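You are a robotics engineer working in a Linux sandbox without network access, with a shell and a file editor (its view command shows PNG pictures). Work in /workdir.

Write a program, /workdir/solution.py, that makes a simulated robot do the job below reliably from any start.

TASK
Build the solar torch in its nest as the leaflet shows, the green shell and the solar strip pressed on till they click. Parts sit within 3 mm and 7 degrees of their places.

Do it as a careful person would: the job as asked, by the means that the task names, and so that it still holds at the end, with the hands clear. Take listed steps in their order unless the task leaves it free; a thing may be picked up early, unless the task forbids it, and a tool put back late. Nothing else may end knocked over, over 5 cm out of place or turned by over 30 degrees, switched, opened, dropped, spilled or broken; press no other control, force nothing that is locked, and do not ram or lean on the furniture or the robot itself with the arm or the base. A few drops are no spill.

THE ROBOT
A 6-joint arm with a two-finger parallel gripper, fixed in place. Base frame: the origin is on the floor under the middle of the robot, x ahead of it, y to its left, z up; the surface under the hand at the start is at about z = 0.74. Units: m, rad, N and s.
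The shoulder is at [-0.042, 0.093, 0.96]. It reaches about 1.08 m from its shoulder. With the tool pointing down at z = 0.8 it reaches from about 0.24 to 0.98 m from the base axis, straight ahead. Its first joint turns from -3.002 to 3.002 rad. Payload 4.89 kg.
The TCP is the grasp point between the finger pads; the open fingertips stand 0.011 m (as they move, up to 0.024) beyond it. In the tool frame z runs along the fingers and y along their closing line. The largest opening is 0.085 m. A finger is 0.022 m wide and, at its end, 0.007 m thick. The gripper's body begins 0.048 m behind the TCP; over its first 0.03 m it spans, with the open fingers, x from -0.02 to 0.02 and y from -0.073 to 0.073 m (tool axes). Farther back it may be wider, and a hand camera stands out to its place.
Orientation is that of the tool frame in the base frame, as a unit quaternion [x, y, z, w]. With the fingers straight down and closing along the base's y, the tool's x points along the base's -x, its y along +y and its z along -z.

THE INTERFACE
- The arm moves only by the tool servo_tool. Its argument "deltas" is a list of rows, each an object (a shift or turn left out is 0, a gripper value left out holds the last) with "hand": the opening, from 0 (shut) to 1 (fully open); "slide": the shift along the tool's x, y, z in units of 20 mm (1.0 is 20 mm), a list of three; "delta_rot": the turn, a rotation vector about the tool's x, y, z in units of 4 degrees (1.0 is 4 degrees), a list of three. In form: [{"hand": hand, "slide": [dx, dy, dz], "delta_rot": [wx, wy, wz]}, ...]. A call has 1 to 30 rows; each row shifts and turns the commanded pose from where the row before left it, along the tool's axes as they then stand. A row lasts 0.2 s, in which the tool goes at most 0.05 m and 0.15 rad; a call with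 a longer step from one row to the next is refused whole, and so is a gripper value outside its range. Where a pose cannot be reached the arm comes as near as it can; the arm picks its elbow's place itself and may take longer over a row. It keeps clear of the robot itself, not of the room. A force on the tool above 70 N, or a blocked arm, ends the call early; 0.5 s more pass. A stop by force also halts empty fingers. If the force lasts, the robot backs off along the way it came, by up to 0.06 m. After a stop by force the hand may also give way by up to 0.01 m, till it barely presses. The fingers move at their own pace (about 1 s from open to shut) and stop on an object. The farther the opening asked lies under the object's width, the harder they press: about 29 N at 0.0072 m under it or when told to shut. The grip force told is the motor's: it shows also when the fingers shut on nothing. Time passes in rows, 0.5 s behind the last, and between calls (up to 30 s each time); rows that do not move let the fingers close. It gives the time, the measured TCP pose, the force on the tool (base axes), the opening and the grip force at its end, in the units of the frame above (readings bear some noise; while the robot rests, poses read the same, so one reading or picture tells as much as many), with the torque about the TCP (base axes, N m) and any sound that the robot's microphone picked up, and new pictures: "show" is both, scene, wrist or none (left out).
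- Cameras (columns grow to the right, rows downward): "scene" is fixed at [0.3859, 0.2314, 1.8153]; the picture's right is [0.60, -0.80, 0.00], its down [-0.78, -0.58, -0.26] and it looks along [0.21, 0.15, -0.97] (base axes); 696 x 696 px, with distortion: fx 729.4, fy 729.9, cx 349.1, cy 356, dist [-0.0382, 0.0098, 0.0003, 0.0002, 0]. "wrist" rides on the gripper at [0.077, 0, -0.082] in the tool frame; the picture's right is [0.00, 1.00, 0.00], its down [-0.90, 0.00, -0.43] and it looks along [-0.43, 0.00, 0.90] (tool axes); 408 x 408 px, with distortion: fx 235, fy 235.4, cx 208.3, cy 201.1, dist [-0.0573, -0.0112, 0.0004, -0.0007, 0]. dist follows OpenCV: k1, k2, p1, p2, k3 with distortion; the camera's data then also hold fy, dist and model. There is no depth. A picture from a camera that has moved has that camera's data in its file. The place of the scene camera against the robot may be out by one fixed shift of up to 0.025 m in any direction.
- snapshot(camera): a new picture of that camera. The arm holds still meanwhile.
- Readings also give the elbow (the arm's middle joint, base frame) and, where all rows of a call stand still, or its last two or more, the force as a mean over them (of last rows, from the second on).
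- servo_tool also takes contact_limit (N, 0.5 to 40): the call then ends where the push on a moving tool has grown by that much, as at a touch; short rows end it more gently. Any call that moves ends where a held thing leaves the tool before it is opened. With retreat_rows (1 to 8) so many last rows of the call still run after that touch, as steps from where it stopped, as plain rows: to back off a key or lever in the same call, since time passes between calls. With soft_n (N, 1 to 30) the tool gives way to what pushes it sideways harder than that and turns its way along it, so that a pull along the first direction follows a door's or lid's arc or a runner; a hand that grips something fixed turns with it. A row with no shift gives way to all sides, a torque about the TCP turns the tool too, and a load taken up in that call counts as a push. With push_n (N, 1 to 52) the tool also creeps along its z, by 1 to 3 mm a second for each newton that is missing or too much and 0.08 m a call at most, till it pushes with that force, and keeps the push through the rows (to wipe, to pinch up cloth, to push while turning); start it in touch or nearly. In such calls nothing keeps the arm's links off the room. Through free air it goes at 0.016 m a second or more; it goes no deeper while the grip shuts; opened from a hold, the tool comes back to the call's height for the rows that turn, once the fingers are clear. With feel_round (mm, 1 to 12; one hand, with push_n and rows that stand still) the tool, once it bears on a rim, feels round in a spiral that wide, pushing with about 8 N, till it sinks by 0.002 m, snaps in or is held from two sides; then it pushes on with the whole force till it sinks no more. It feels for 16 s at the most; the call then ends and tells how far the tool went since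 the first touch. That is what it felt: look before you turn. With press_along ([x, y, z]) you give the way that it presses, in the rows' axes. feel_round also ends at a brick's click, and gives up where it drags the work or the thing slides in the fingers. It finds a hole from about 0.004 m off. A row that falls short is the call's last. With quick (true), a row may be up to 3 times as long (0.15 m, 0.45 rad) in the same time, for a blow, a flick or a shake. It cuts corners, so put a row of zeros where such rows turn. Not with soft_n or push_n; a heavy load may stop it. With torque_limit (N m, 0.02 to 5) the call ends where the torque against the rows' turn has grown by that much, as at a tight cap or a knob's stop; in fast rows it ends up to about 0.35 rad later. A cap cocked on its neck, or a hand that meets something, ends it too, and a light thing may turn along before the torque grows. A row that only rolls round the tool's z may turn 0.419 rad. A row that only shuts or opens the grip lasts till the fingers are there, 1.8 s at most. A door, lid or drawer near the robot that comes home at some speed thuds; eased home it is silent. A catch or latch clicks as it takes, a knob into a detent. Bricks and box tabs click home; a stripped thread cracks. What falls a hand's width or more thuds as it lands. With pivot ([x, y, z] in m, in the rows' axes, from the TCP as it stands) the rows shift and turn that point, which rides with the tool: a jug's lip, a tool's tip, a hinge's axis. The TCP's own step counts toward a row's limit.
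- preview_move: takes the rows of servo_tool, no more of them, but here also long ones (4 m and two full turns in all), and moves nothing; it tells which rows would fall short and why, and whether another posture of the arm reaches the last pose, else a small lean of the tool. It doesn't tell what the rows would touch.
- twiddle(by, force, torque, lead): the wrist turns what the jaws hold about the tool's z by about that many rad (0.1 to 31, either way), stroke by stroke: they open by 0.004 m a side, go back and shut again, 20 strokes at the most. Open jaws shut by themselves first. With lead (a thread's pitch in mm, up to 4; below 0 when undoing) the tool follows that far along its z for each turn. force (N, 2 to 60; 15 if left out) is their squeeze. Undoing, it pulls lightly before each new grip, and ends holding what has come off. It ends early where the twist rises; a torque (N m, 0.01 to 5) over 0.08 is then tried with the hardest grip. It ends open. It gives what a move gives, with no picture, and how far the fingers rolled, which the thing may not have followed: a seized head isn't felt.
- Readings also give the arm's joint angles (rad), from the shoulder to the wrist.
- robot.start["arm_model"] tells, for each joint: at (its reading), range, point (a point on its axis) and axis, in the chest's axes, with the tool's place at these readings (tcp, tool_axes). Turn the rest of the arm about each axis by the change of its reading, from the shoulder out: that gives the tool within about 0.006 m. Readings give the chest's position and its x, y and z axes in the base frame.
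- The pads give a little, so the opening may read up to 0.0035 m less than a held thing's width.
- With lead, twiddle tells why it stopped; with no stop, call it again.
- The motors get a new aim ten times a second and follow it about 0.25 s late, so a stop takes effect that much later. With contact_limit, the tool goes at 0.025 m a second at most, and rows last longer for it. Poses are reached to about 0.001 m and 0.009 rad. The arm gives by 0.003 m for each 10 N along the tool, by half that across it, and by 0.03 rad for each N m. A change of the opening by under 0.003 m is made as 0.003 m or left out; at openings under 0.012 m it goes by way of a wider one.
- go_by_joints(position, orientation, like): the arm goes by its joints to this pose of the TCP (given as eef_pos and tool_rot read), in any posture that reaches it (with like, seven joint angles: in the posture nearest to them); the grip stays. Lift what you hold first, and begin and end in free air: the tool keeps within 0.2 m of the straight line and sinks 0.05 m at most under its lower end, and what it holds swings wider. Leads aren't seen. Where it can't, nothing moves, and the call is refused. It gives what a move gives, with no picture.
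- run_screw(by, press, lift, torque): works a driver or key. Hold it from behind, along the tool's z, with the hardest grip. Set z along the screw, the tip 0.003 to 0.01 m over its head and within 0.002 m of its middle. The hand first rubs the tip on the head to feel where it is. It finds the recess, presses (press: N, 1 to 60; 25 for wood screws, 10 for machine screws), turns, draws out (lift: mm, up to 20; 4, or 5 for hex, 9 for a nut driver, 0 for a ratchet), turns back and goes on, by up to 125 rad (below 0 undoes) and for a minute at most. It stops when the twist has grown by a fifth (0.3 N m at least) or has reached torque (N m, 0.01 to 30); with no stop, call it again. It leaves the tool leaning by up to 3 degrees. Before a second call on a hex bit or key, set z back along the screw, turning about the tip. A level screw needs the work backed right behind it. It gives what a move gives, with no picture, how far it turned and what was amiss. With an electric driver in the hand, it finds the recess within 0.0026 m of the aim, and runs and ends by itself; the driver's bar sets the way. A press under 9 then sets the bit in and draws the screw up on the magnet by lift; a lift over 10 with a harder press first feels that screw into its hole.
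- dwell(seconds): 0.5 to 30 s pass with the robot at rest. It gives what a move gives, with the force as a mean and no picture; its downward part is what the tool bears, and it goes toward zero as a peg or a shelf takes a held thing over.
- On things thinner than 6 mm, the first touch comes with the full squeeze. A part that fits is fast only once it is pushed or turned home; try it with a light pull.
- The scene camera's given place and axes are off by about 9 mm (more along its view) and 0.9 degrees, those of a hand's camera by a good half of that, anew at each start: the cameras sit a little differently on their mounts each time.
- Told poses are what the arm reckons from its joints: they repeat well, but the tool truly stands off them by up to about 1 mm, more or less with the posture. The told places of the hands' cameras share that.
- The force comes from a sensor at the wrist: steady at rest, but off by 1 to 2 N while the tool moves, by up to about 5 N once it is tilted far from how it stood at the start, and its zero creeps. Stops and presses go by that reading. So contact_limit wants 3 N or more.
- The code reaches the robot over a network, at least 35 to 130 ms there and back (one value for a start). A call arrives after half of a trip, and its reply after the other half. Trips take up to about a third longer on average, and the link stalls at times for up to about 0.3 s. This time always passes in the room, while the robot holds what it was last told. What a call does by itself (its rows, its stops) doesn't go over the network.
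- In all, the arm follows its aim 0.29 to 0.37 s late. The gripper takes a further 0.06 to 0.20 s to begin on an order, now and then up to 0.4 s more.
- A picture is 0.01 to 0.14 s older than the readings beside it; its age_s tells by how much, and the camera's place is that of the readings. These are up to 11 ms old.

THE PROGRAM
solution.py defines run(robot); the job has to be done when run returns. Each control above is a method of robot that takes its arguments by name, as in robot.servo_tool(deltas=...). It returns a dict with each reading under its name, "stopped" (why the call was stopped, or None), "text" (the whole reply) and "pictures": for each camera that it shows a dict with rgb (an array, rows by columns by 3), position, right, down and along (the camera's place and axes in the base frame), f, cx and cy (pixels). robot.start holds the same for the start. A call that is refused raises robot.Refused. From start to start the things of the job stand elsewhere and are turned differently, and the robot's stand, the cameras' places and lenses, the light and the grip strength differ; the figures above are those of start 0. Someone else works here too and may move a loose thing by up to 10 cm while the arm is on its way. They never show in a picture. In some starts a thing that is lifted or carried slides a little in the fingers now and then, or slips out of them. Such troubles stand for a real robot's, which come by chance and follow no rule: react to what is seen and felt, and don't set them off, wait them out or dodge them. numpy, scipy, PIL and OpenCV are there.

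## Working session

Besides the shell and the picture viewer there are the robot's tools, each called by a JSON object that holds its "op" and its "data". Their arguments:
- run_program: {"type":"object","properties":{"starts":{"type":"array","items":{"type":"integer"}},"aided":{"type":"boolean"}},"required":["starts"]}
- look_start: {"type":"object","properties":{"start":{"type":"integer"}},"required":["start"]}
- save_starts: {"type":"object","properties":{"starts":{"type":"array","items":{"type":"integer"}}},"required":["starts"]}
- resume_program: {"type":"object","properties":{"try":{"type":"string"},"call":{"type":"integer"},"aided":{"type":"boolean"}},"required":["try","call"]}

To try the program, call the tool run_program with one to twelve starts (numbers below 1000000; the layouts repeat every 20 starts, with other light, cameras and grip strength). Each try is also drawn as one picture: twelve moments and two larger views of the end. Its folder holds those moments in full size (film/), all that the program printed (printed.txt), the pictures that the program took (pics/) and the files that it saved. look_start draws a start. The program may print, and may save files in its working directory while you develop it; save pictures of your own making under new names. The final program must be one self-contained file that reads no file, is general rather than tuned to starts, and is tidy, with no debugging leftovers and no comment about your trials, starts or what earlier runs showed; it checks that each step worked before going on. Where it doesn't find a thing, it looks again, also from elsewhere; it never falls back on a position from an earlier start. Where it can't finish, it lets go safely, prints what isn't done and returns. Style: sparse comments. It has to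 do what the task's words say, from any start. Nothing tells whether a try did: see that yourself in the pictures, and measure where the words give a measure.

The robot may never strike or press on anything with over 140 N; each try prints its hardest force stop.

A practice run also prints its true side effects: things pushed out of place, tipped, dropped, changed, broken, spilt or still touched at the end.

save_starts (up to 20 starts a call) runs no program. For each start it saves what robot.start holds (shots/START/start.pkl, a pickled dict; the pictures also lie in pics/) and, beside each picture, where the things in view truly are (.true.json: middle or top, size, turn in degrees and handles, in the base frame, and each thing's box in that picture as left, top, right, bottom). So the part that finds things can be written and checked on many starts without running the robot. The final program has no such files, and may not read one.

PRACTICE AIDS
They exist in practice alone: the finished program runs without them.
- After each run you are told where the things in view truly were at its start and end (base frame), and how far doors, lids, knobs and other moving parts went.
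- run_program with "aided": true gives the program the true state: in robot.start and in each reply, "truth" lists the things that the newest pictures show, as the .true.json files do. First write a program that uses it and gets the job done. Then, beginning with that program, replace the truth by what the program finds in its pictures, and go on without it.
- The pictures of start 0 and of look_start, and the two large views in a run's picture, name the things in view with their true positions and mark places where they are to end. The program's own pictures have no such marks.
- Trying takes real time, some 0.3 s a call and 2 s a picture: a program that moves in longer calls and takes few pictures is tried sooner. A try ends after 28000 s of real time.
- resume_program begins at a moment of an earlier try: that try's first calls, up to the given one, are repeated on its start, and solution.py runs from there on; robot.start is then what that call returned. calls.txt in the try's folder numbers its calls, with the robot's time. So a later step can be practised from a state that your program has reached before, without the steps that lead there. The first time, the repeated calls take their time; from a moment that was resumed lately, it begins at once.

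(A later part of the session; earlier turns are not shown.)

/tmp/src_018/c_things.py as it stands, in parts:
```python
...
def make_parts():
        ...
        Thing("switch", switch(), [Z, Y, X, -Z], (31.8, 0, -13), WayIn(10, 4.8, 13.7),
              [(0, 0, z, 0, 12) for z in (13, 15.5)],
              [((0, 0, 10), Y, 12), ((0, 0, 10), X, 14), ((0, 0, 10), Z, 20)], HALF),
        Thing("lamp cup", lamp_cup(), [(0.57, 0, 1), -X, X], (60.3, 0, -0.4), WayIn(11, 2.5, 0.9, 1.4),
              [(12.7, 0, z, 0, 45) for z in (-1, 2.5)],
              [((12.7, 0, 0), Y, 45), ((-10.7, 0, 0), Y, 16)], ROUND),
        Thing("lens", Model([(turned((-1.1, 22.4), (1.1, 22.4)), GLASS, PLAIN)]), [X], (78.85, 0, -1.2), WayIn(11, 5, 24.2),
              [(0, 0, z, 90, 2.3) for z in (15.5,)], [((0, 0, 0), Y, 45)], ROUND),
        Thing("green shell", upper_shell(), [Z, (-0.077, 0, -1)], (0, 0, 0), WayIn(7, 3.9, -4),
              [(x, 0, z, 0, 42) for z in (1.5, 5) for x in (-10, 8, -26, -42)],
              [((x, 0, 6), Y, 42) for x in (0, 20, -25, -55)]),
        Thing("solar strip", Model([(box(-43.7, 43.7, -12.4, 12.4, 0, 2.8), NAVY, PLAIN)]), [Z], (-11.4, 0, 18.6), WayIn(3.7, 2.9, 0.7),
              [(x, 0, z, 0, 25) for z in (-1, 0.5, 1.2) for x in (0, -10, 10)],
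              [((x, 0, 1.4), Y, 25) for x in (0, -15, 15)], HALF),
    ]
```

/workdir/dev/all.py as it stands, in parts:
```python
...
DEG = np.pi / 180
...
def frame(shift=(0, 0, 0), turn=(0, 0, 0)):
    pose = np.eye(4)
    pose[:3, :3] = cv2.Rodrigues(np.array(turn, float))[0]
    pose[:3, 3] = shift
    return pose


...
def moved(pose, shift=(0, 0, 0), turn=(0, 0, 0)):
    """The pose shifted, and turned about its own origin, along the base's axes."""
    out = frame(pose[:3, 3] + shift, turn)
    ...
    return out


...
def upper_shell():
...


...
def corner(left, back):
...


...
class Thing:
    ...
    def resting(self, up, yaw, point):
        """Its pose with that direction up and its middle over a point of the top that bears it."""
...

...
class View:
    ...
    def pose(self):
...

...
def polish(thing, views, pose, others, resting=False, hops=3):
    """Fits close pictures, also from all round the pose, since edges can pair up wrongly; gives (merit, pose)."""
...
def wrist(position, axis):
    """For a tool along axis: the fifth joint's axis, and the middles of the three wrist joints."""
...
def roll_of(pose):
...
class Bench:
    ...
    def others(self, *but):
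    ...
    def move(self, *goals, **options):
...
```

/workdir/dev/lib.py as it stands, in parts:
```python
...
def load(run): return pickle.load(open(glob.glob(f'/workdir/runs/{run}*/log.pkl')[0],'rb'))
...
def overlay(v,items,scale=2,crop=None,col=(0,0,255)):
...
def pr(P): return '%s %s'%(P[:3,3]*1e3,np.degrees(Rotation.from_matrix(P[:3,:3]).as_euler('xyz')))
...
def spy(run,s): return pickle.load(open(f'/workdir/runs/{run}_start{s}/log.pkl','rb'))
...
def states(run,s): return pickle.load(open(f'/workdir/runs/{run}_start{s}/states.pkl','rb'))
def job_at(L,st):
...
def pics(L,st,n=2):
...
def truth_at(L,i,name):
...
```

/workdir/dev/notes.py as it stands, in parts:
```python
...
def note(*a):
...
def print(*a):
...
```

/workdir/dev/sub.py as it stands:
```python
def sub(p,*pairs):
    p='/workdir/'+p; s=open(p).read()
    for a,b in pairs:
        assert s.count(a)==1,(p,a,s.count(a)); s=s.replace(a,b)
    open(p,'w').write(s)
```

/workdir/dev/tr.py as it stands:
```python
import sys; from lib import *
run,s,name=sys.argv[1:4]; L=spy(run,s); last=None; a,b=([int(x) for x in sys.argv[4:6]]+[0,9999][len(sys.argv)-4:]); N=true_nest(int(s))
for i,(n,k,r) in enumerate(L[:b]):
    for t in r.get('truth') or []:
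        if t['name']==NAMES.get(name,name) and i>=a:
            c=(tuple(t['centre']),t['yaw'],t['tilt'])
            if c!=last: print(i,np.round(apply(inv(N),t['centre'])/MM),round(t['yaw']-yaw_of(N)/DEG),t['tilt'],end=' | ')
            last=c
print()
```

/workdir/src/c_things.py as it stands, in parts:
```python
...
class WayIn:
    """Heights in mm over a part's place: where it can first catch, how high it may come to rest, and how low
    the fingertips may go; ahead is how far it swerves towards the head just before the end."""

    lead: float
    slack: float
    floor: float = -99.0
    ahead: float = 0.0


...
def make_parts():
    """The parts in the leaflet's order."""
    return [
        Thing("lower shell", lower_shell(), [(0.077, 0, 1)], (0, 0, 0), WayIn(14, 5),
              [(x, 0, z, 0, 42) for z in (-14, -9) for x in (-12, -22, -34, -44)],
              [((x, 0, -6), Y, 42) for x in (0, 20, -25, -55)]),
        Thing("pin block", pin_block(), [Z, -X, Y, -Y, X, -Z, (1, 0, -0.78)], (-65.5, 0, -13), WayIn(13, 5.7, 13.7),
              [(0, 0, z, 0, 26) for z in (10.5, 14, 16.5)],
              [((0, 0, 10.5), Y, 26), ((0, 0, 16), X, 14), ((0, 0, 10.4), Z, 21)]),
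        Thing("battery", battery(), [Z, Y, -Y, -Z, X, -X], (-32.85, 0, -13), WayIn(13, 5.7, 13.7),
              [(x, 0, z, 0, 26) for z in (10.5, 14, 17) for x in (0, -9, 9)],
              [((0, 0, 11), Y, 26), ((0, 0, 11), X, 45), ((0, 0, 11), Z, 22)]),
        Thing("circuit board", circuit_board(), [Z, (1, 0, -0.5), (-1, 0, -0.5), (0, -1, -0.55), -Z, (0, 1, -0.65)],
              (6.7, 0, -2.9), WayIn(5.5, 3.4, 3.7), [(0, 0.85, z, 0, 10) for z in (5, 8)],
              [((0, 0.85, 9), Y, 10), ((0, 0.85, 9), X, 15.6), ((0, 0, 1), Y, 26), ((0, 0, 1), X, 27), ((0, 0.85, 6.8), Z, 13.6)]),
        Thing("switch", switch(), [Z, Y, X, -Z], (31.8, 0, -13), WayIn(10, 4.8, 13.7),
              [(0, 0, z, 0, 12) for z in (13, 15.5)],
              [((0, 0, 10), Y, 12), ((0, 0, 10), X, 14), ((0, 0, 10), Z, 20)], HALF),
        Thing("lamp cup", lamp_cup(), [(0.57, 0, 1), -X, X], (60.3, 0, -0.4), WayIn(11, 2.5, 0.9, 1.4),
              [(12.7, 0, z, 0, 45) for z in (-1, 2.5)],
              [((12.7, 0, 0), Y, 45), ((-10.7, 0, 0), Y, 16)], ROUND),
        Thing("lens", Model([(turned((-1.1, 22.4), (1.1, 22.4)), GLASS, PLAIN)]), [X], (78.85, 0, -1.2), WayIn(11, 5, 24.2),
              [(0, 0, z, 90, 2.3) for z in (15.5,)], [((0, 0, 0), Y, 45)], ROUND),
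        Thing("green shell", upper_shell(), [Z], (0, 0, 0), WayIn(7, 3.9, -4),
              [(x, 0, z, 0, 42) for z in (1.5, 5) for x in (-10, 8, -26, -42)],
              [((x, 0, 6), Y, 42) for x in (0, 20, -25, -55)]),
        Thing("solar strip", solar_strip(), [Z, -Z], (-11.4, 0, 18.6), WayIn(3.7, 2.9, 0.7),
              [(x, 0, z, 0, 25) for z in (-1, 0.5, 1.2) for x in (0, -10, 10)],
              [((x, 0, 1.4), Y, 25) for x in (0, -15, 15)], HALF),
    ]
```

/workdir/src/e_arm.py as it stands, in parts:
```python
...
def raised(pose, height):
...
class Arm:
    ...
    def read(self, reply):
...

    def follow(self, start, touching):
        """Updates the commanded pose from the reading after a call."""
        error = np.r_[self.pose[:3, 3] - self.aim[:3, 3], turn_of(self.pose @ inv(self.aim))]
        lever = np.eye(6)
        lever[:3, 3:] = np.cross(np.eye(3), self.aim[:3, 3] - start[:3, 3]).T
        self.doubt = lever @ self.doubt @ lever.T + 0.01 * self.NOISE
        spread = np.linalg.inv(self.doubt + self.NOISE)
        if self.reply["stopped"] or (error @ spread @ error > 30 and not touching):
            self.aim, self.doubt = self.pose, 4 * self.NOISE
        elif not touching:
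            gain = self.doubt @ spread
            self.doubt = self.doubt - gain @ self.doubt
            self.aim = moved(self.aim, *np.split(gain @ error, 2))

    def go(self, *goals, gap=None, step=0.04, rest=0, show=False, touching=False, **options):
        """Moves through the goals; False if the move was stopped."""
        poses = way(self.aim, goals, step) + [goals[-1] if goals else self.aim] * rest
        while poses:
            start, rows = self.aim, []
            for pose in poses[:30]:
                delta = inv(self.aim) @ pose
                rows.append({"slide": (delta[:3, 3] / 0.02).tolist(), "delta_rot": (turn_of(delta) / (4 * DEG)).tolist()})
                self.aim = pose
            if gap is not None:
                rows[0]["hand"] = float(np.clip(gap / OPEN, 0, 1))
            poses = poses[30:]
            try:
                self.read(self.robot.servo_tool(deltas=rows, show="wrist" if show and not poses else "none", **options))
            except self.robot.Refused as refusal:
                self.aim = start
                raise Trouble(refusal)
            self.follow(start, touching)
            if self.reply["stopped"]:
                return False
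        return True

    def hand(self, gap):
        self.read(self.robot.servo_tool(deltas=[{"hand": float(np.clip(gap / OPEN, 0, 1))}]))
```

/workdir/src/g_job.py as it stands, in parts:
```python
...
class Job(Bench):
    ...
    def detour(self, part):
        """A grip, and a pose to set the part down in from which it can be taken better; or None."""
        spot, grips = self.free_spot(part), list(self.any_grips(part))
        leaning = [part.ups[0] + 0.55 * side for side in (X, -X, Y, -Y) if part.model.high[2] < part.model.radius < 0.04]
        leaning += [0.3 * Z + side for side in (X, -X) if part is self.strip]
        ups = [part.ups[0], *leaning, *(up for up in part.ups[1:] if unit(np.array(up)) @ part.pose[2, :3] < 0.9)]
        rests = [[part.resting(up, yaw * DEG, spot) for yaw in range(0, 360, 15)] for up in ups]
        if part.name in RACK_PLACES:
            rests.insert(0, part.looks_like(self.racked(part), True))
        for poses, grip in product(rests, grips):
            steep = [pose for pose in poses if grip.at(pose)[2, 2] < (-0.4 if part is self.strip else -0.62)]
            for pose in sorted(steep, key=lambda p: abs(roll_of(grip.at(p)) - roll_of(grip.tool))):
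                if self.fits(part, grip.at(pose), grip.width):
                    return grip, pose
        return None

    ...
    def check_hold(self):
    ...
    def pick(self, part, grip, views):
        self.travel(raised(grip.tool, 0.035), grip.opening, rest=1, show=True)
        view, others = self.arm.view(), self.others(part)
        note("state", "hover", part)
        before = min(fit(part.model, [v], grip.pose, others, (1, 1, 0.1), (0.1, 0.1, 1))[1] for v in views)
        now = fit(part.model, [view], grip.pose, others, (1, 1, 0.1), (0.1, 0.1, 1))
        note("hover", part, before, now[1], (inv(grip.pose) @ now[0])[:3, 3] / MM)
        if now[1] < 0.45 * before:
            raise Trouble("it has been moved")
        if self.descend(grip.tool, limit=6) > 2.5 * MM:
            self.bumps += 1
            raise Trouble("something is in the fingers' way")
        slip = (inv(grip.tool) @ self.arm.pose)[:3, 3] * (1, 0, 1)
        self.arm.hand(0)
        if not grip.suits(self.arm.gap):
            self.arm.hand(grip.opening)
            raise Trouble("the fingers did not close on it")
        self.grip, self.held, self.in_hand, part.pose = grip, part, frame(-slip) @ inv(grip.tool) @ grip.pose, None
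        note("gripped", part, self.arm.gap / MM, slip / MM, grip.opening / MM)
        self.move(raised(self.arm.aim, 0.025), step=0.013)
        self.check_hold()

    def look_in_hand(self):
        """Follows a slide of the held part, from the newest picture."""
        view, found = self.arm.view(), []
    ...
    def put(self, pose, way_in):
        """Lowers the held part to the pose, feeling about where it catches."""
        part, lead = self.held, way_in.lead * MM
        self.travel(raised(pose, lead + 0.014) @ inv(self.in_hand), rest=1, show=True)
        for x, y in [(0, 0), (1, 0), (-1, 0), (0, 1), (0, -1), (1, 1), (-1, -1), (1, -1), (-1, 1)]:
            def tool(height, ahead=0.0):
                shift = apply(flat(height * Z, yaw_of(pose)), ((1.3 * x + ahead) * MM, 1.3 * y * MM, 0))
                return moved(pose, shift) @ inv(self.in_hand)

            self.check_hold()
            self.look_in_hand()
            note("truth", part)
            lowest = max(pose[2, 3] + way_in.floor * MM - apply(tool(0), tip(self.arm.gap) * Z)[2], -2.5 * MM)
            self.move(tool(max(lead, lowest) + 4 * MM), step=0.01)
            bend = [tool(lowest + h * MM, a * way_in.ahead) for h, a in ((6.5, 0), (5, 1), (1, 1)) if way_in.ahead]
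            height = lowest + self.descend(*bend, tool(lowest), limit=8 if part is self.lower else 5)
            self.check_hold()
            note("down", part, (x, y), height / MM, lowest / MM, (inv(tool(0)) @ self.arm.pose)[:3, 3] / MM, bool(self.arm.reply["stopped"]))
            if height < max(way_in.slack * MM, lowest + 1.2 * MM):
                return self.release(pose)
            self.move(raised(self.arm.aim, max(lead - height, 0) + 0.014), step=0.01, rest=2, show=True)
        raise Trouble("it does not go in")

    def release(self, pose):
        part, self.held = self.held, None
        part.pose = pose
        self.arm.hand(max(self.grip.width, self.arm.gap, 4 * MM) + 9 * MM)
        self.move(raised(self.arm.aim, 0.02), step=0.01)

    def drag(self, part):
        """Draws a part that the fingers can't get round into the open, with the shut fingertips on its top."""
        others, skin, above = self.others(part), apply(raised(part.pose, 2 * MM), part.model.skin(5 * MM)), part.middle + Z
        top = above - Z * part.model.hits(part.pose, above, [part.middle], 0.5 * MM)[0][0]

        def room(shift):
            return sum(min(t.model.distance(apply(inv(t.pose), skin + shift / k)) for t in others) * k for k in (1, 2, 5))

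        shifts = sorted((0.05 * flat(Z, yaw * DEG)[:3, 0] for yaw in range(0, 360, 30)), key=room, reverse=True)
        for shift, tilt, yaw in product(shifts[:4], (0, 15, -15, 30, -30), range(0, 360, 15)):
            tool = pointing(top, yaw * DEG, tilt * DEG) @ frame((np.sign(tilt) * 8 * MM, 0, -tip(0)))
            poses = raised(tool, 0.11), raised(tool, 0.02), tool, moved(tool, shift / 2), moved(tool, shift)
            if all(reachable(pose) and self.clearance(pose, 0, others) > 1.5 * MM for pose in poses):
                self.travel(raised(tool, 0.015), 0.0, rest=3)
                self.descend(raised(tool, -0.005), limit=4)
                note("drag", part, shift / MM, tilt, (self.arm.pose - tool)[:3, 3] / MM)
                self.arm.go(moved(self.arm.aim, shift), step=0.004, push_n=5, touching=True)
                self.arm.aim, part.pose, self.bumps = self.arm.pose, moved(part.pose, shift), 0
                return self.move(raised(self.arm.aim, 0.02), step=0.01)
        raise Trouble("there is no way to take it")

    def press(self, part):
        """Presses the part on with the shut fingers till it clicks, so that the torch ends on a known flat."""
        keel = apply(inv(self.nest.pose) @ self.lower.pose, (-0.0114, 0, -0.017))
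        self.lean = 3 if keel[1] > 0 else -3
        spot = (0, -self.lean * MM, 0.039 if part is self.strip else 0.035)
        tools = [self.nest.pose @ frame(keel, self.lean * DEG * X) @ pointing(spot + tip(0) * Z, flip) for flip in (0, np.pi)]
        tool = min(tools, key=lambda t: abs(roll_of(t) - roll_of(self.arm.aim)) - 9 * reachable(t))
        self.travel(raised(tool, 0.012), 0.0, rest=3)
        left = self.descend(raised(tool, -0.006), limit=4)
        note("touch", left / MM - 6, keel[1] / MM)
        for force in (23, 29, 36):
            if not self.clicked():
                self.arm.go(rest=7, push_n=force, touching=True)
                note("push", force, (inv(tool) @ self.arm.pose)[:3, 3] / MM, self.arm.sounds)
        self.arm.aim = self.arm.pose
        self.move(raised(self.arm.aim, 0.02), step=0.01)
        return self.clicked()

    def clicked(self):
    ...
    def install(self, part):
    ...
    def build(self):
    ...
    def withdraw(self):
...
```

```bash
cd /workdir; python3 - <<'E'
import sys; sys.path.insert(0,'dev')
from sub import sub
sub('src/c_things.py',('''    the fingertips may go; ahead is how far it swerves towards the head just before the end."""''',
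'''    the fingertips may go. Also how far it is felt about where it catches, and swerves towards the head near the end."""'''),
('''    ahead: float = 0.0
''','''    feel: float = 0.0
    ahead: float = 0.0
'''),
('(-65.5, 0, -13), WayIn(13, 5.7, 13.7)','(-65.5, 0, -13), WayIn(13, 5.7, 13.7, 3)'),
('(-32.85, 0, -13), WayIn(13, 5.7, 13.7)','(-32.85, 0, -13), WayIn(13, 5.7, 13.7, 3)'),
('WayIn(5.5, 3.4, 3.7)','WayIn(5.5, 3.4, 3.7, 2)'),('WayIn(10, 4.8, 13.7)','WayIn(10, 4.8, 13.7, 3)'),
('WayIn(11, 2.5, 0.9, 1.4)','WayIn(11, 2.5, 0.9, ahead=1.4)'),
('upper_shell(), [Z],','upper_shell(), [Z, (-0.077, 0, -1)],'))
sub('src/g_job.py',
('''[(0, 0), (1, 0), (-1, 0), (0, 1), (0, -1), (1, 1), (-1, -1), (1, -1), (-1, 1)]''','''[(0, 0), (-1, 0), (1, 0), (0, 1), (0, -1)]'''),
('''            self.check_hold()
            note("down", part, (x, y), height / MM, lowest / MM, (inv(tool(0)) @ self.arm.pose)[:3, 3] / MM, bool(self.arm.reply["stopped"]))
            if height < max(way_in.slack * MM, lowest + 1.2 * MM):
''','''            enough = max(way_in.slack * MM, lowest + 1.2 * MM)
            note("down", part, (x, y), height / MM, lowest / MM, (inv(tool(0)) @ self.arm.pose)[:3, 3] / MM, bool(self.arm.reply["stopped"]))
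            if enough < height < lead + 3 * MM and way_in.feel:
                self.arm.lean(6, feel_round=way_in.feel)
                height = self.arm.pose[2, 3] - tool(0)[2, 3]
                note(">>> felt", part, height / MM, (inv(tool(0)) @ self.arm.pose)[:3, 3] / MM, self.arm.reply["stopped"])
            self.check_hold()
            if height < enough:
'''),
('''        leaning = [part.ups[0] + 0.55 * side for side in (X, -X, Y, -Y) if part.model.high[2] < part.model.radius < 0.04]
        leaning += [0.3 * Z + side for side in (X, -X) if part is self.strip]
''','''        # Set down leaning, a part topples onto its base; a long one is stood on its end for that.
        long = part.model.radius > 0.04
        leaning = [part.ups[0] + 0.55 * side for side in (X, -X, Y, -Y) if part.model.high[2] < part.model.radius]
        leaning = [0.3 * Z + X, 0.3 * Z - X] if long else leaning
'''),
('''(-0.4 if part is self.strip else -0.62)''','''(-0.4 if long else -0.62)'''),
('''                self.arm.go(moved(self.arm.aim, shift), step=0.004, push_n=5, touching=True)
                self.arm.aim, part.pose, self.bumps = self.arm.pose, moved(part.pose, shift), 0''',
'''                self.arm.lean(5, moved(self.arm.aim, shift))
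                part.pose, self.bumps = moved(part.pose, shift), 0'''),
('''                self.arm.go(rest=7, push_n=force, touching=True)
''','''                self.arm.lean(force)
'''),
('''        self.arm.aim = self.arm.pose
        self.move(raised(self.arm.aim, 0.02), step=0.01)
        return self.clicked()''','''        self.move(raised(self.arm.aim, 0.02), step=0.01)
        return self.clicked()'''))
sub('src/e_arm.py',
('''    def follow(self, start, touching):''','''    def follow(self, start, pushing):'''),
('''        if self.reply["stopped"] or (error @ spread @ error > 30 and not touching):
            self.aim, self.doubt = self.pose, 4 * self.NOISE
        elif not touching:''','''        if self.reply["stopped"] or pushing or error @ spread @ error > 30:
            self.aim, self.doubt = self.pose, 4 * self.NOISE
        else:'''),
('show=False, touching=False, **options','show=False, **options'),
('self.follow(start, touching)','self.follow(start, "push_n" in options)'),
('''    def hand(self, gap):''','''    def push(self, force, *goals, **options):
        """Pushes along the fingers with that force, where it stands or on the way through the goals."""
        self.go(*goals, step=0.004, rest=0 if goals else 7, push_n=force, **options)

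    def hand(self, gap):'''))
s=open('src/g_job.py').read().replace('self.arm.lean(','self.arm.push('); open('src/g_job.py','w').write(s)
E
grep -n touching src/*.py; cat > dev/resume.py <<'E'


def _continue(robot):
    import pickle, glob
    L = pickle.load(open(f'/workdir/runs/{FROM[0]}/log.pkl', 'rb'))
    st = [x for x in pickle.load(open(f'/workdir/runs/{FROM[0]}/states.pkl', 'rb')) if x['at'] == FROM[1]][-1]
    robot.start['pictures'] = dict(wrist=L[0][2]['pictures']['wrist'], scene=None)
    j = Job(robot); j.arm.mount = st['mount']; j.top = st['top']; j.bounds = st['bounds']
    j.walls.model = corner(j.bounds[0][0] / MM, j.bounds[1][1] / MM)
    for t in [j.nest, j.rack, j.leaflet, j.walls, *j.parts]: t.pose = st['poses'][t.name]
    by = {p.name: p for p in j.parts}; j.done = [by[n] for n in st['done']]; j.lean = 3
    try: j.install(by[st['part']])
    except Failure as f: print(f)
    j.withdraw()
_run = _continue
E
cat > dev/build_resume.sh <<'E'
#!/bin/bash
cd /workdir; dev/build.sh; cat dev/resume.py >> solution.py; echo "FROM = '$1', $2" >> solution.py
E
chmod +x dev/build_resume.sh; python3 dev/t_case.py 020/63/178; python3 dev/t_plan.py 2 "green shell" | cut -c1-200; dev/build_resume.sh 020_start63 178
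```

```text
020/63/178 green shell none 0.25/0.66 0.30/0.58 0.23/0.64 find (array([-1.23,  4.67,  5.24]), np.float64(0.01059969888618184), np.float64(-175.89318223434645))
green shell [0. 0. 1.] direct(tilt 0) 0s
green shell [-0.08  0.   -1.  ] w42 tilt 45>66 up[1.  0.  0.3] z-0 | direct(tilt 0) 5s
```

```bash
cd /workdir; python3 - <<'E'
import sys; sys.path.insert(0,'/workdir/dev')
from lib import *
ims=[]
L=spy('020',63); st=[x for x in states('020',63) if x['at']==178][-1]; j=job_at(L,st); p=j.by[st['part']]; vs=pics(L,st); t=truth_at(L,178,p.name); print(t, p.middle)
pose=p.resting(p.ups[1],t['yaw']*DEG,np.r_[t['centre'][:2],j.top]); print(pr(pose))
o=j.others(p)
for P in (pose,):
    r=polish(p,vs,P,o,True); print(r[0],r[2:],pr(r[1]))
for v in vs: ims.append(overlay(v,[(p.model,r[1])],2))
cv2.imwrite('/tmp/see.png',np.hstack(ims))
E
```

```text
{'name': 'upper shell', 'centre': [0.649, -0.104, 0.749], 'size': [0.168, 0.056, 0.028], 'yaw': -36.0, 'tilt': 176, 'foot_top_z': [0.729, 0.769]} [ 0.62 -0.11  0.75]
[ 649.79 -104.58  773.56] [180.    4.4 -36. ]
0.41216436586986477 (np.float64(0.2958868046088514), np.float64(0.5813878063050667)) [ 647.81 -104.35  773.3 ] [-179.97    4.91  -35.13]
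```

View /tmp/see.png

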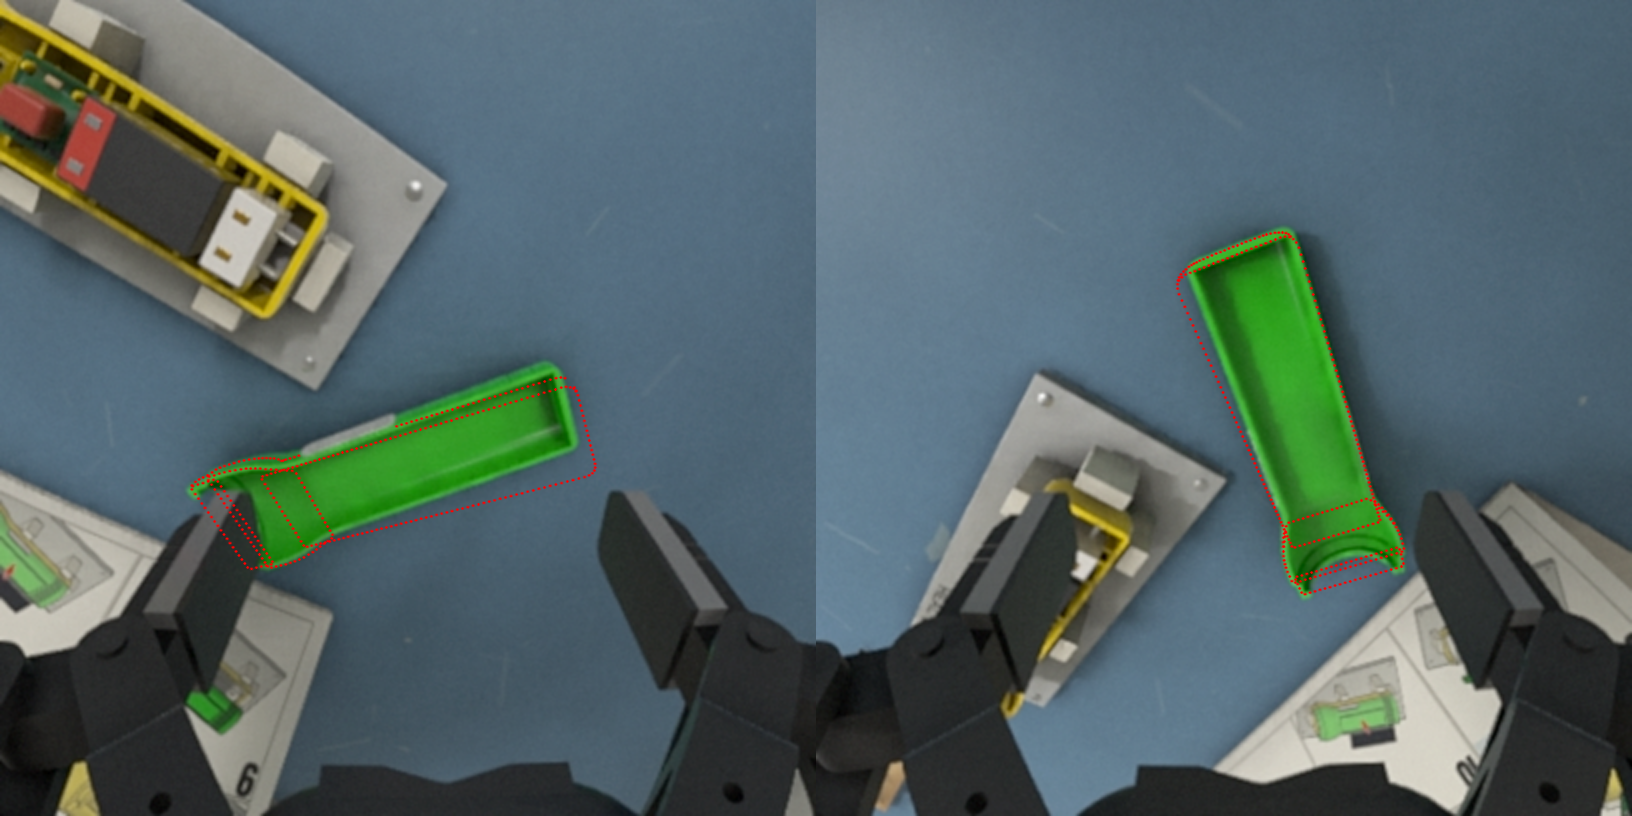

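```bash
cd /workdir; sed -i 's/(-0.077, 0, -1)/(0.077, 0, -1)/' src/c_things.py; python3 dev/t_case.py 020/63/178 020/63/235; dev/build_resume.sh 020_start63 178
```

```text
020/63/178 green shell [ 0.26 -0.28 -0.07] -0 -0 0.66/0.64 0.27/0.63 0.25/0.66 detour at [-156.   61.    9.] 6s
020/63/235 green shell [ 0.47  0.4  -0.06] 0 -1 0.62/0.60 0.28/0.62 0.28/0.65 detour at [  60. -230.    9.] 5s
```

{"op": "resume_program", "data": {"try": "020_start63", "call": 178, "aided": true}}

```text
start 63: the program ran to its end; ended at 1263 s after 253 calls; force stops 0; side effects: none; picture: runs/023_start63/film.png
truly, at the start (base frame, m): lower shell middle [0.474, 0.016, 0.75], turned -110.0 degrees; charging pin block middle [0.462, -0.249, 0.751], turned -111.0 degrees; torch battery middle [0.688, -0.457, 0.751], turned 161.0 degrees; circuit board middle [0.51, -0.269, 0.747], turned -7.0 degrees; switch block middle [0.747, 0.033, 0.75], turned -23.0 degrees; lamp cup middle [0.548, -0.503, 0.771], turned 180.0 degrees; round lens middle [0.548, -0.44, 0.771], turned -90.0 degrees; upper shell middle [0.637, 0.004, 0.754], turned -59.0 degrees; solar strip middle [0.549, -0.595, 0.76], turned -83.0 degrees
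truly, at the end (base frame, m): lower shell middle [0.588, -0.26, 0.767], turned -90.0 degrees; charging pin block middle [0.588, -0.191, 0.778], turned -90.0 degrees; torch battery middle [0.588, -0.228, 0.778], turned -90.0 degrees; circuit board middle [0.587, -0.267, 0.784], turned -90.0 degrees; switch block middle [0.587, -0.292, 0.777], turned -90.0 degrees; lamp cup middle [0.587, -0.319, 0.779], turned 16.0 degrees; round lens middle [0.587, -0.338, 0.779], turned -175.0 degrees; upper shell middle [0.358, -0.323, 0.749], turned -91.0 degrees; solar strip middle [0.549, -0.595, 0.76], turned -83.0 degrees
green shell: it does not go in
no success with the green shell
```

```bash
cd /workdir; grep -v "in hand\|slid\|off seat" runs/023_start63/notes.txt | head -24 | cut -c1-130; python3 dev/tr.py 023 63 "green shell" 0 50 | cut -c1-900
```

```text
2 t524 locate green shell [[0.673 0.634] [0.278 0.626] [0.269 0.662]]
2 t524 truth green shell err [0.568 -0.35 0.076] yaw -0 tilt 176/176
2 t524 detour green shell [-0.49 0.366 -0.78] 0.042 [0.96 0.00 0.287]
4 t535 hover green shell 0.566 0.688 [-0.3 -0.06 -0.03]
6 t539 gripped green shell 36.90 [0.268 -0.00 0.432] 56.00
9 t550 truth green shell err [-0.14 -0.48 1.19] yaw 1 tilt 73/74
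11 t553 down green shell [0 0] 0.96 -2.50 [-0.80 0.293 -0.55] True
16 t566 locate green shell [[0.586 0.619] [0.339 0.647] [0.241 0.649]]
16 t566 truth green shell err [0.297 -0.06 0.295] yaw -0 tilt 176/176
16 t566 detour green shell [0.172 0.591 -0.78] 0.042 [0.96 0.00 0.287]
18 t578 hover green shell 0.589 0.681 [0.405 -0.11 0.043]
20 t583 gripped green shell 36.90 [0.463 -0.00 0.614] 56.00
22 t590 truth green shell err [0.98 -0.63 0.034] yaw 0 tilt 73/73
24 t594 down green shell [0 0] 0.275 -2.50 [-0.32 -0.74 0.036] True
29 t607 locate green shell [[0.595 0.632] [0.327 0.653] [0.252 0.661]]
29 t607 truth green shell err [0.298 -0.22 0.065] yaw -1 tilt 176/176
29 t607 detour green shell [0.101 0.607 -0.78] 0.042 [0.96 0.00 0.287]
31 t618 hover green shell 0.588 0.682 [0.27 -0.29 0.015]
33 t623 gripped green shell 36.90 [-0.05 0.00 0.548] 56.00
35 t631 truth green shell err [0.376 0.191 0.603] yaw -0 tilt 73/74
37 t634 down green shell [0 0] 0.518 -2.50 [-0.41 0.055 -0.34] True
42 t647 locate green shell [[0.565 0.62] [0.31 0.652] [0.287 0.655]]
42 t647 truth green shell err [0.334 -0.11 0.90] yaw -0 tilt 176/176
42 t647 detour green shell [0.133 0.601 -0.78] 0.042 [0.96 0.00 0.287]
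0 [-156.   61.    9.] 54 176 | 6 [-155.   61.    9.] 54 176 | 7 [-155.   61.   34.] 54 176 | 8 [  28. -182.  135.] 95 87 | 9 [  60. -230.  107.] 165 74 | 10 [  60. -230.   97.] 165 74 | 11 [  60. -230.   85.] 165 73 | 12 [  48. -226.   82.] 164 65 | 13 [  55. -228.   84.] 165 70 | 14 [  36. -224.  169.] -13 95 | 15 [ 118. -231.    9.] -16 176 | 21 [ 118. -232.   33.] -16 176 | 22 [  60. -231.  108.] 165 73 | 23 [  60. -231.   98.] 165 73 | 24 [  60. -231.   84.] 165 73 | 25 [  48. -227.   82.] 164 64 | 26 [  55. -229.   84.] 165 70 | 27 [  36. -224.  168.] -15 96 | 28 [ 128. -245.    9.] -9 176 | 33 [ 128. -245.    9.] -10 176 | 34 [ 128. -246.   33.] -10 176 | 35 [  60. -230.  107.] 165 74 | 36 [  60. -230.   98.] 165 74 | 37 [  60. -230.   85.] 165 74 | 38 [  48. -227.   82.] 166 65 | 39 [  55. -229.   84.] 165 70 | 40 [  36. -224.  168.] -14 95 | 41 [ 127. -245.    9.] -12 176 | 47 [ 
```

```bash
cd /workdir; python3 - <<'E'
import sys; sys.path.insert(0,'dev')
from sub import sub
sub('src/g_job.py',('''        self.arm.hand(max(self.grip.width, self.arm.gap, 4 * MM) + 9 * MM)
''','''        self.arm.hand(max(self.grip.width, self.arm.gap, 4 * MM) + 9 * MM)
        if self.arm.aim[2, 2] > -0.6:  # a part stood on its end leans on the hand
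            self.move(self.arm.aim @ frame(-0.1 * Z), step=0.01)
'''))
E
dev/build_resume.sh 020_start63 178
```

```text
(no output)
```

{"op": "resume_program", "data": {"try": "020_start63", "call": 178, "aided": true}}

```text
start 63: the program ran to its end; ended at 671 s after 85 calls; force stops 7, the hardest at 446 N; side effects: pressed on torch bench with the arm or base; picture: runs/024_start63/film.png
truly, at the start (base frame, m): lower shell middle [0.474, 0.016, 0.75], turned -110.0 degrees; charging pin block middle [0.462, -0.249, 0.751], turned -111.0 degrees; torch battery middle [0.688, -0.457, 0.751], turned 161.0 degrees; circuit board middle [0.51, -0.269, 0.747], turned -7.0 degrees; switch block middle [0.747, 0.033, 0.75], turned -23.0 degrees; lamp cup middle [0.548, -0.503, 0.771], turned 180.0 degrees; round lens middle [0.548, -0.44, 0.771], turned -90.0 degrees; upper shell middle [0.637, 0.004, 0.754], turned -59.0 degrees; solar strip middle [0.549, -0.595, 0.76], turned -83.0 degrees
truly, at the end (base frame, m): lower shell middle [0.589, -0.26, 0.767], turned -90.0 degrees; charging pin block middle [0.589, -0.191, 0.778], turned -90.0 degrees; torch battery middle [0.589, -0.228, 0.778], turned -91.0 degrees; circuit board middle [0.589, -0.266, 0.784], turned -90.0 degrees; switch block middle [0.589, -0.291, 0.777], turned -91.0 degrees; lamp cup middle [0.589, -0.319, 0.779], turned 102.0 degrees; round lens middle [0.589, -0.338, 0.779], turned -169.0 degrees; upper shell middle [0.345, -0.296, 0.749], turned -126.0 degrees; solar strip middle [0.549, -0.595, 0.76], turned -83.0 degrees; leaflet middle [0.87, -0.275, 0.873], turned -86.0 degrees
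green shell: stopped in row 2: the force on the tool passed its limit at 267 N (the readings are from after the stop); the commanded pose is now the measured one
green shell: stopped in row 3: the force on the tool passed its limit at 119 N (the readings are from after the stop); the commanded pose is now the measured one
green shell: stopped in row 1: the force on the tool passed its limit at 139 N (the readings are from after the stop); the commanded pose is now the measured one
green shell: stopped in row 3: the force on the tool passed its limit at 98 N (the readings are from after the stop); the commanded pose is now the measured one
green shell: stopped in row 2: the force on the tool passed its limit at 91 N (the readings are from after the stop); the commanded pose is now the measured one
green shell: row 1 steps farther than a row can; nothing moved
green shell: row 1 steps farther than a row can; nothing moved
green shell: row 1 steps farther than a row can; nothing moved
green shell: row 1 steps farther than a row can; nothing moved
green shell: row 1 steps farther than a row can; nothing moved
green shell: row 1 steps farther than a row can; nothing moved
green shell: row 1 steps farther than a row can; nothing moved
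green shell: row 1 steps farther than a row can; nothing moved
green shell: stopped in row 2: the force on the tool passed its limit at 417 N (the readings are from after the stop); the commanded pose is now the measured one
green shell: stopped in row 2: the arm was blocked (forearm on something outside); the commanded pose is now the measured one
green shell: row 1 steps farther than a row can; nothing moved
no success with the green shell
```

```bash
cd /workdir; grep -v "in hand\|slid\|off seat" runs/024_start63/notes.txt | head -24 | cut -c1-130; python3 dev/tr.py 024 63 "green shell" 0 24 | cut -c1-600
```

```text
2 t524 locate green shell [[0.677 0.634] [0.277 0.629] [0.267 0.664]]
2 t524 truth green shell err [0.568 -0.38 0.094] yaw -0 tilt 176/176
2 t524 detour green shell [-0.49 0.366 -0.78] 0.042 [0.96 0.00 0.287]
4 t535 hover green shell 0.572 0.688 [-0.51 0.008 -0.04]
6 t540 gripped green shell 36.90 [-0.31 0.00 -0.12] 56.00
9 t550 truth green shell err [-0.15 -0.58 0.796] yaw 1 tilt 73/73
11 t553 down green shell [0 0] 0.90 -2.50 [-0.85 0.293 -0.30] True
16 t562 >>> green shell: stopped in row 2: the force on the tool passed its limit at 267 N (the readings are from after the stop);
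19 t567 >>> green shell: stopped in row 3: the force on the tool passed its limit at 119 N (the readings are from after the stop);
22 t572 >>> green shell: stopped in row 1: the force on the tool passed its limit at 139 N (the readings are from after the stop);
25 t575 >>> green shell: stopped in row 3: the force on the tool passed its limit at 98 N (the readings are from after the stop); 
28 t578 >>> green shell: stopped in row 2: the force on the tool passed its limit at 91 N (the readings are from after the stop); 
32 t583 >>> green shell: row 1 steps farther than a row can; nothing moved
35 t587 >>> green shell: row 1 steps farther than a row can; nothing moved
38 t592 >>> green shell: row 1 steps farther than a row can; nothing moved
41 t596 >>> green shell: row 1 steps farther than a row can; nothing moved
44 t600 >>> green shell: row 1 steps farther than a row can; nothing moved
47 t604 >>> green shell: row 1 steps farther than a row can; nothing moved
50 t608 >>> green shell: row 1 steps farther than a row can; nothing moved
53 t612 >>> green shell: row 1 steps farther than a row can; nothing moved
56 t624 locate green shell [[0.623 0.637] [0.411 0.663] [0.255 0.646]]
56 t624 truth green shell err [-0.31 -0.22 -0.19] yaw -1 tilt 175/176
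56 t624 detour green shell [0.156 0.596 -0.78] 0.042 [0.96 0.00 0.287]
58 t636 hover green shell 0.616 0.657 [-0.53 -0.05 -0.07]
0 [-156.   61.    9.] 54 176 | 6 [-156.   60.    9.] 54 176 | 7 [-156.   60.   34.] 54 176 | 8 [  28. -183.  134.] 94 88 | 9 [  60. -230.  107.] 164 73 | 10 [  60. -230.   98.] 164 73 | 11 [  60. -230.   84.] 164 73 | 12 [  48. -227.   82.] 165 65 | 13 [ -44. -202.   90.] -13 93 | 14 [ -44. -202.   91.] -13 93 | 15 [ -44. -202.   92.] -13 93 | 16 [  36. -222.    9.] -14 176 | 
```

```bash
cd /workdir; python3 - <<'E'
import sys; sys.path.insert(0,'/workdir/dev')
from lib import *
L=spy('024',63)
print([k for k in L[1][2]])
for i in (7,9,11,13,14,15,16,17,18,19):
    r=L[i][2]; T=tool(r); w=wrist(T[:3,3],T[:3,2])
    print(i,len(L[i][1]['deltas']),T[:3,3],T[:3,2],'roll %.2f'%roll_of(T),'ahead',w[0],'w1',w[1][0],np.array(r['joint angles']),np.array(r['elbow']),(r['stopped'] or '')[:30])
print(L[0][2].get('arm_model') or spy('020',63)[0][2]['arm_model'])
E
```

```text
['stopped', 'text', 'time', 'eef_pos', 'tool_rot', 'ft_force', 'mean force', 'moment', 'finger_gap', 'finger_force', 'joint angles', 'elbow', "joints allow a turn about the tool's z of", 'chest position', 'chest axes', 'truth', 'pictures']
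7 2 [ 0.66 -0.11  0.79] [-0.49  0.37 -0.79] roll 0.14 ahead [ 0.72 -0.35 -0.61] w1 [ 0.64 -0.28  1.04] [-0.45  0.83  0.    1.28  1.46  1.46  0.14] [ 0.34 -0.13  1.25] 
9 8 [ 0.36 -0.3   0.85] [-0.23 -0.87 -0.43] roll 0.86 ahead [ 0.66 -0.47  0.59] w1 [ 0.28 -0.15  0.9 ] [-0.61  0.69  0.    2.46  3.78  2.58  0.86] [ 0.28 -0.15  1.29] 
11 5 [ 0.36 -0.3   0.83] [-0.23 -0.87 -0.43] roll 0.86 ahead [ 0.66 -0.46  0.59] w1 [ 0.28 -0.15  0.87] [-0.61  0.77  0.    2.45  3.85  2.58  0.86] [ 0.31 -0.16  1.26] stopped in row 5: the force on
13 11 [ 0.39 -0.22  0.87] [-0.24 -0.87 -0.43] roll 1.33 ahead [ 0.91 -0.36  0.23] w1 [ 0.3  -0.1   0.95] [-0.38  0.48  0.    2.5   3.21  2.69  1.32] [ 0.25 -0.07  1.34] 
14 3 [ 0.39 -0.22  0.87] [-0.24 -0.87 -0.43] roll 1.32 ahead [ 0.9  -0.36  0.23] w1 [ 0.3  -0.1   0.95] [-0.38  0.47  0.    2.5   3.21  2.68  1.32] [ 0.24 -0.07  1.34] 
15 2 [ 0.39 -0.22  0.87] [-0.24 -0.87 -0.43] roll 1.32 ahead [ 0.91 -0.36  0.23] w1 [ 0.3  -0.1   0.95] [-0.38  0.47  0.    2.5   3.21  2.68  1.32] [ 0.24 -0.07  1.34] 
16 17 [ 0.42 -0.26  0.83] [-0.33 -0.92 -0.23] roll 1.60 ahead [ 0.91 -0.37  0.2 ] w1 [ 0.35 -0.12  0.87] [-0.39  0.8   0.    2.31  3.31  2.91  1.6 ] [ 0.34 -0.11  1.26] stopped in row 2: the force on
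17 3 [ 0.41 -0.36  0.9 ] [-0.52 -0.83 -0.2 ] roll 1.89 ahead [ 0.83 -0.55  0.12] w1 [ 0.38 -0.21  0.93] [-0.58  0.64  0.    2.16  2.91  2.94  1.9 ] [ 0.28 -0.13  1.3 ] stopped in row 2: the force on
18 2 [ 0.41 -0.36  0.83] [-0.55 -0.82 -0.14] roll 2.10 ahead [ 0.83 -0.56 -0.02] w1 [ 0.38 -0.22  0.86] [-0.59  0.83  0.    2.12  2.94  3.    2.09] [ 0.32 -0.17  1.25] 
19 24 [ 0.41 -0.37  0.82] [-0.57 -0.81 -0.13] roll 2.17 ahead [ 0.82 -0.57 -0.  ] w1 [ 0.39 -0.23  0.85] [-0.61  0.85  0.    2.09  2.94  3.01  2.17] [ 0.33 -0.18  1.24] stopped in row 3: the force on
{'at': [-0.15184, 0.00052, 0.0, 1.79176, 1.79298, 1.57115, -0.15132], 'range': [[-2.96706, 2.96706], [-1.65806, 1.95477], [0.0, 0.0], [0.03491, 2.86234], [-1.15192, 4.76475], [-2.96706, 2.96706], [-3.05433, 3.05433]], 'point': [[0.06, 0.0, 0.0], [0.0809, 0.1364, 0.0], [0.0809, 0.1364, 0.0], [0.0613, 0.0069, 0.425], [0.4393, -0.0509, 0.3389], [0.4585, 0.0746, 0.3389], [0.5574, 0.0594, 0.2389]], 'axis': [[0.0, 0.0, 1.0], [0.1512, 0.9885, 0.0], [0.0, 0.0, 0.0], [0.1512, 0.9885, 0.0], [-0.1512, -0.9885, 0.0], [-0.9885, 0.1512, -0.0007], [0.0006, -0.0004, -1.0]], 'slides': [False, False, False, False, False, False, False], 'tcp': [0.5575, 0.0594, 0.0969], 'tool_axes': [[-1.0, 0.0005, -0.0006], [0.0005, 1.0, -0.0004], [0.0006, -0.0004, -1.0]]}
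```

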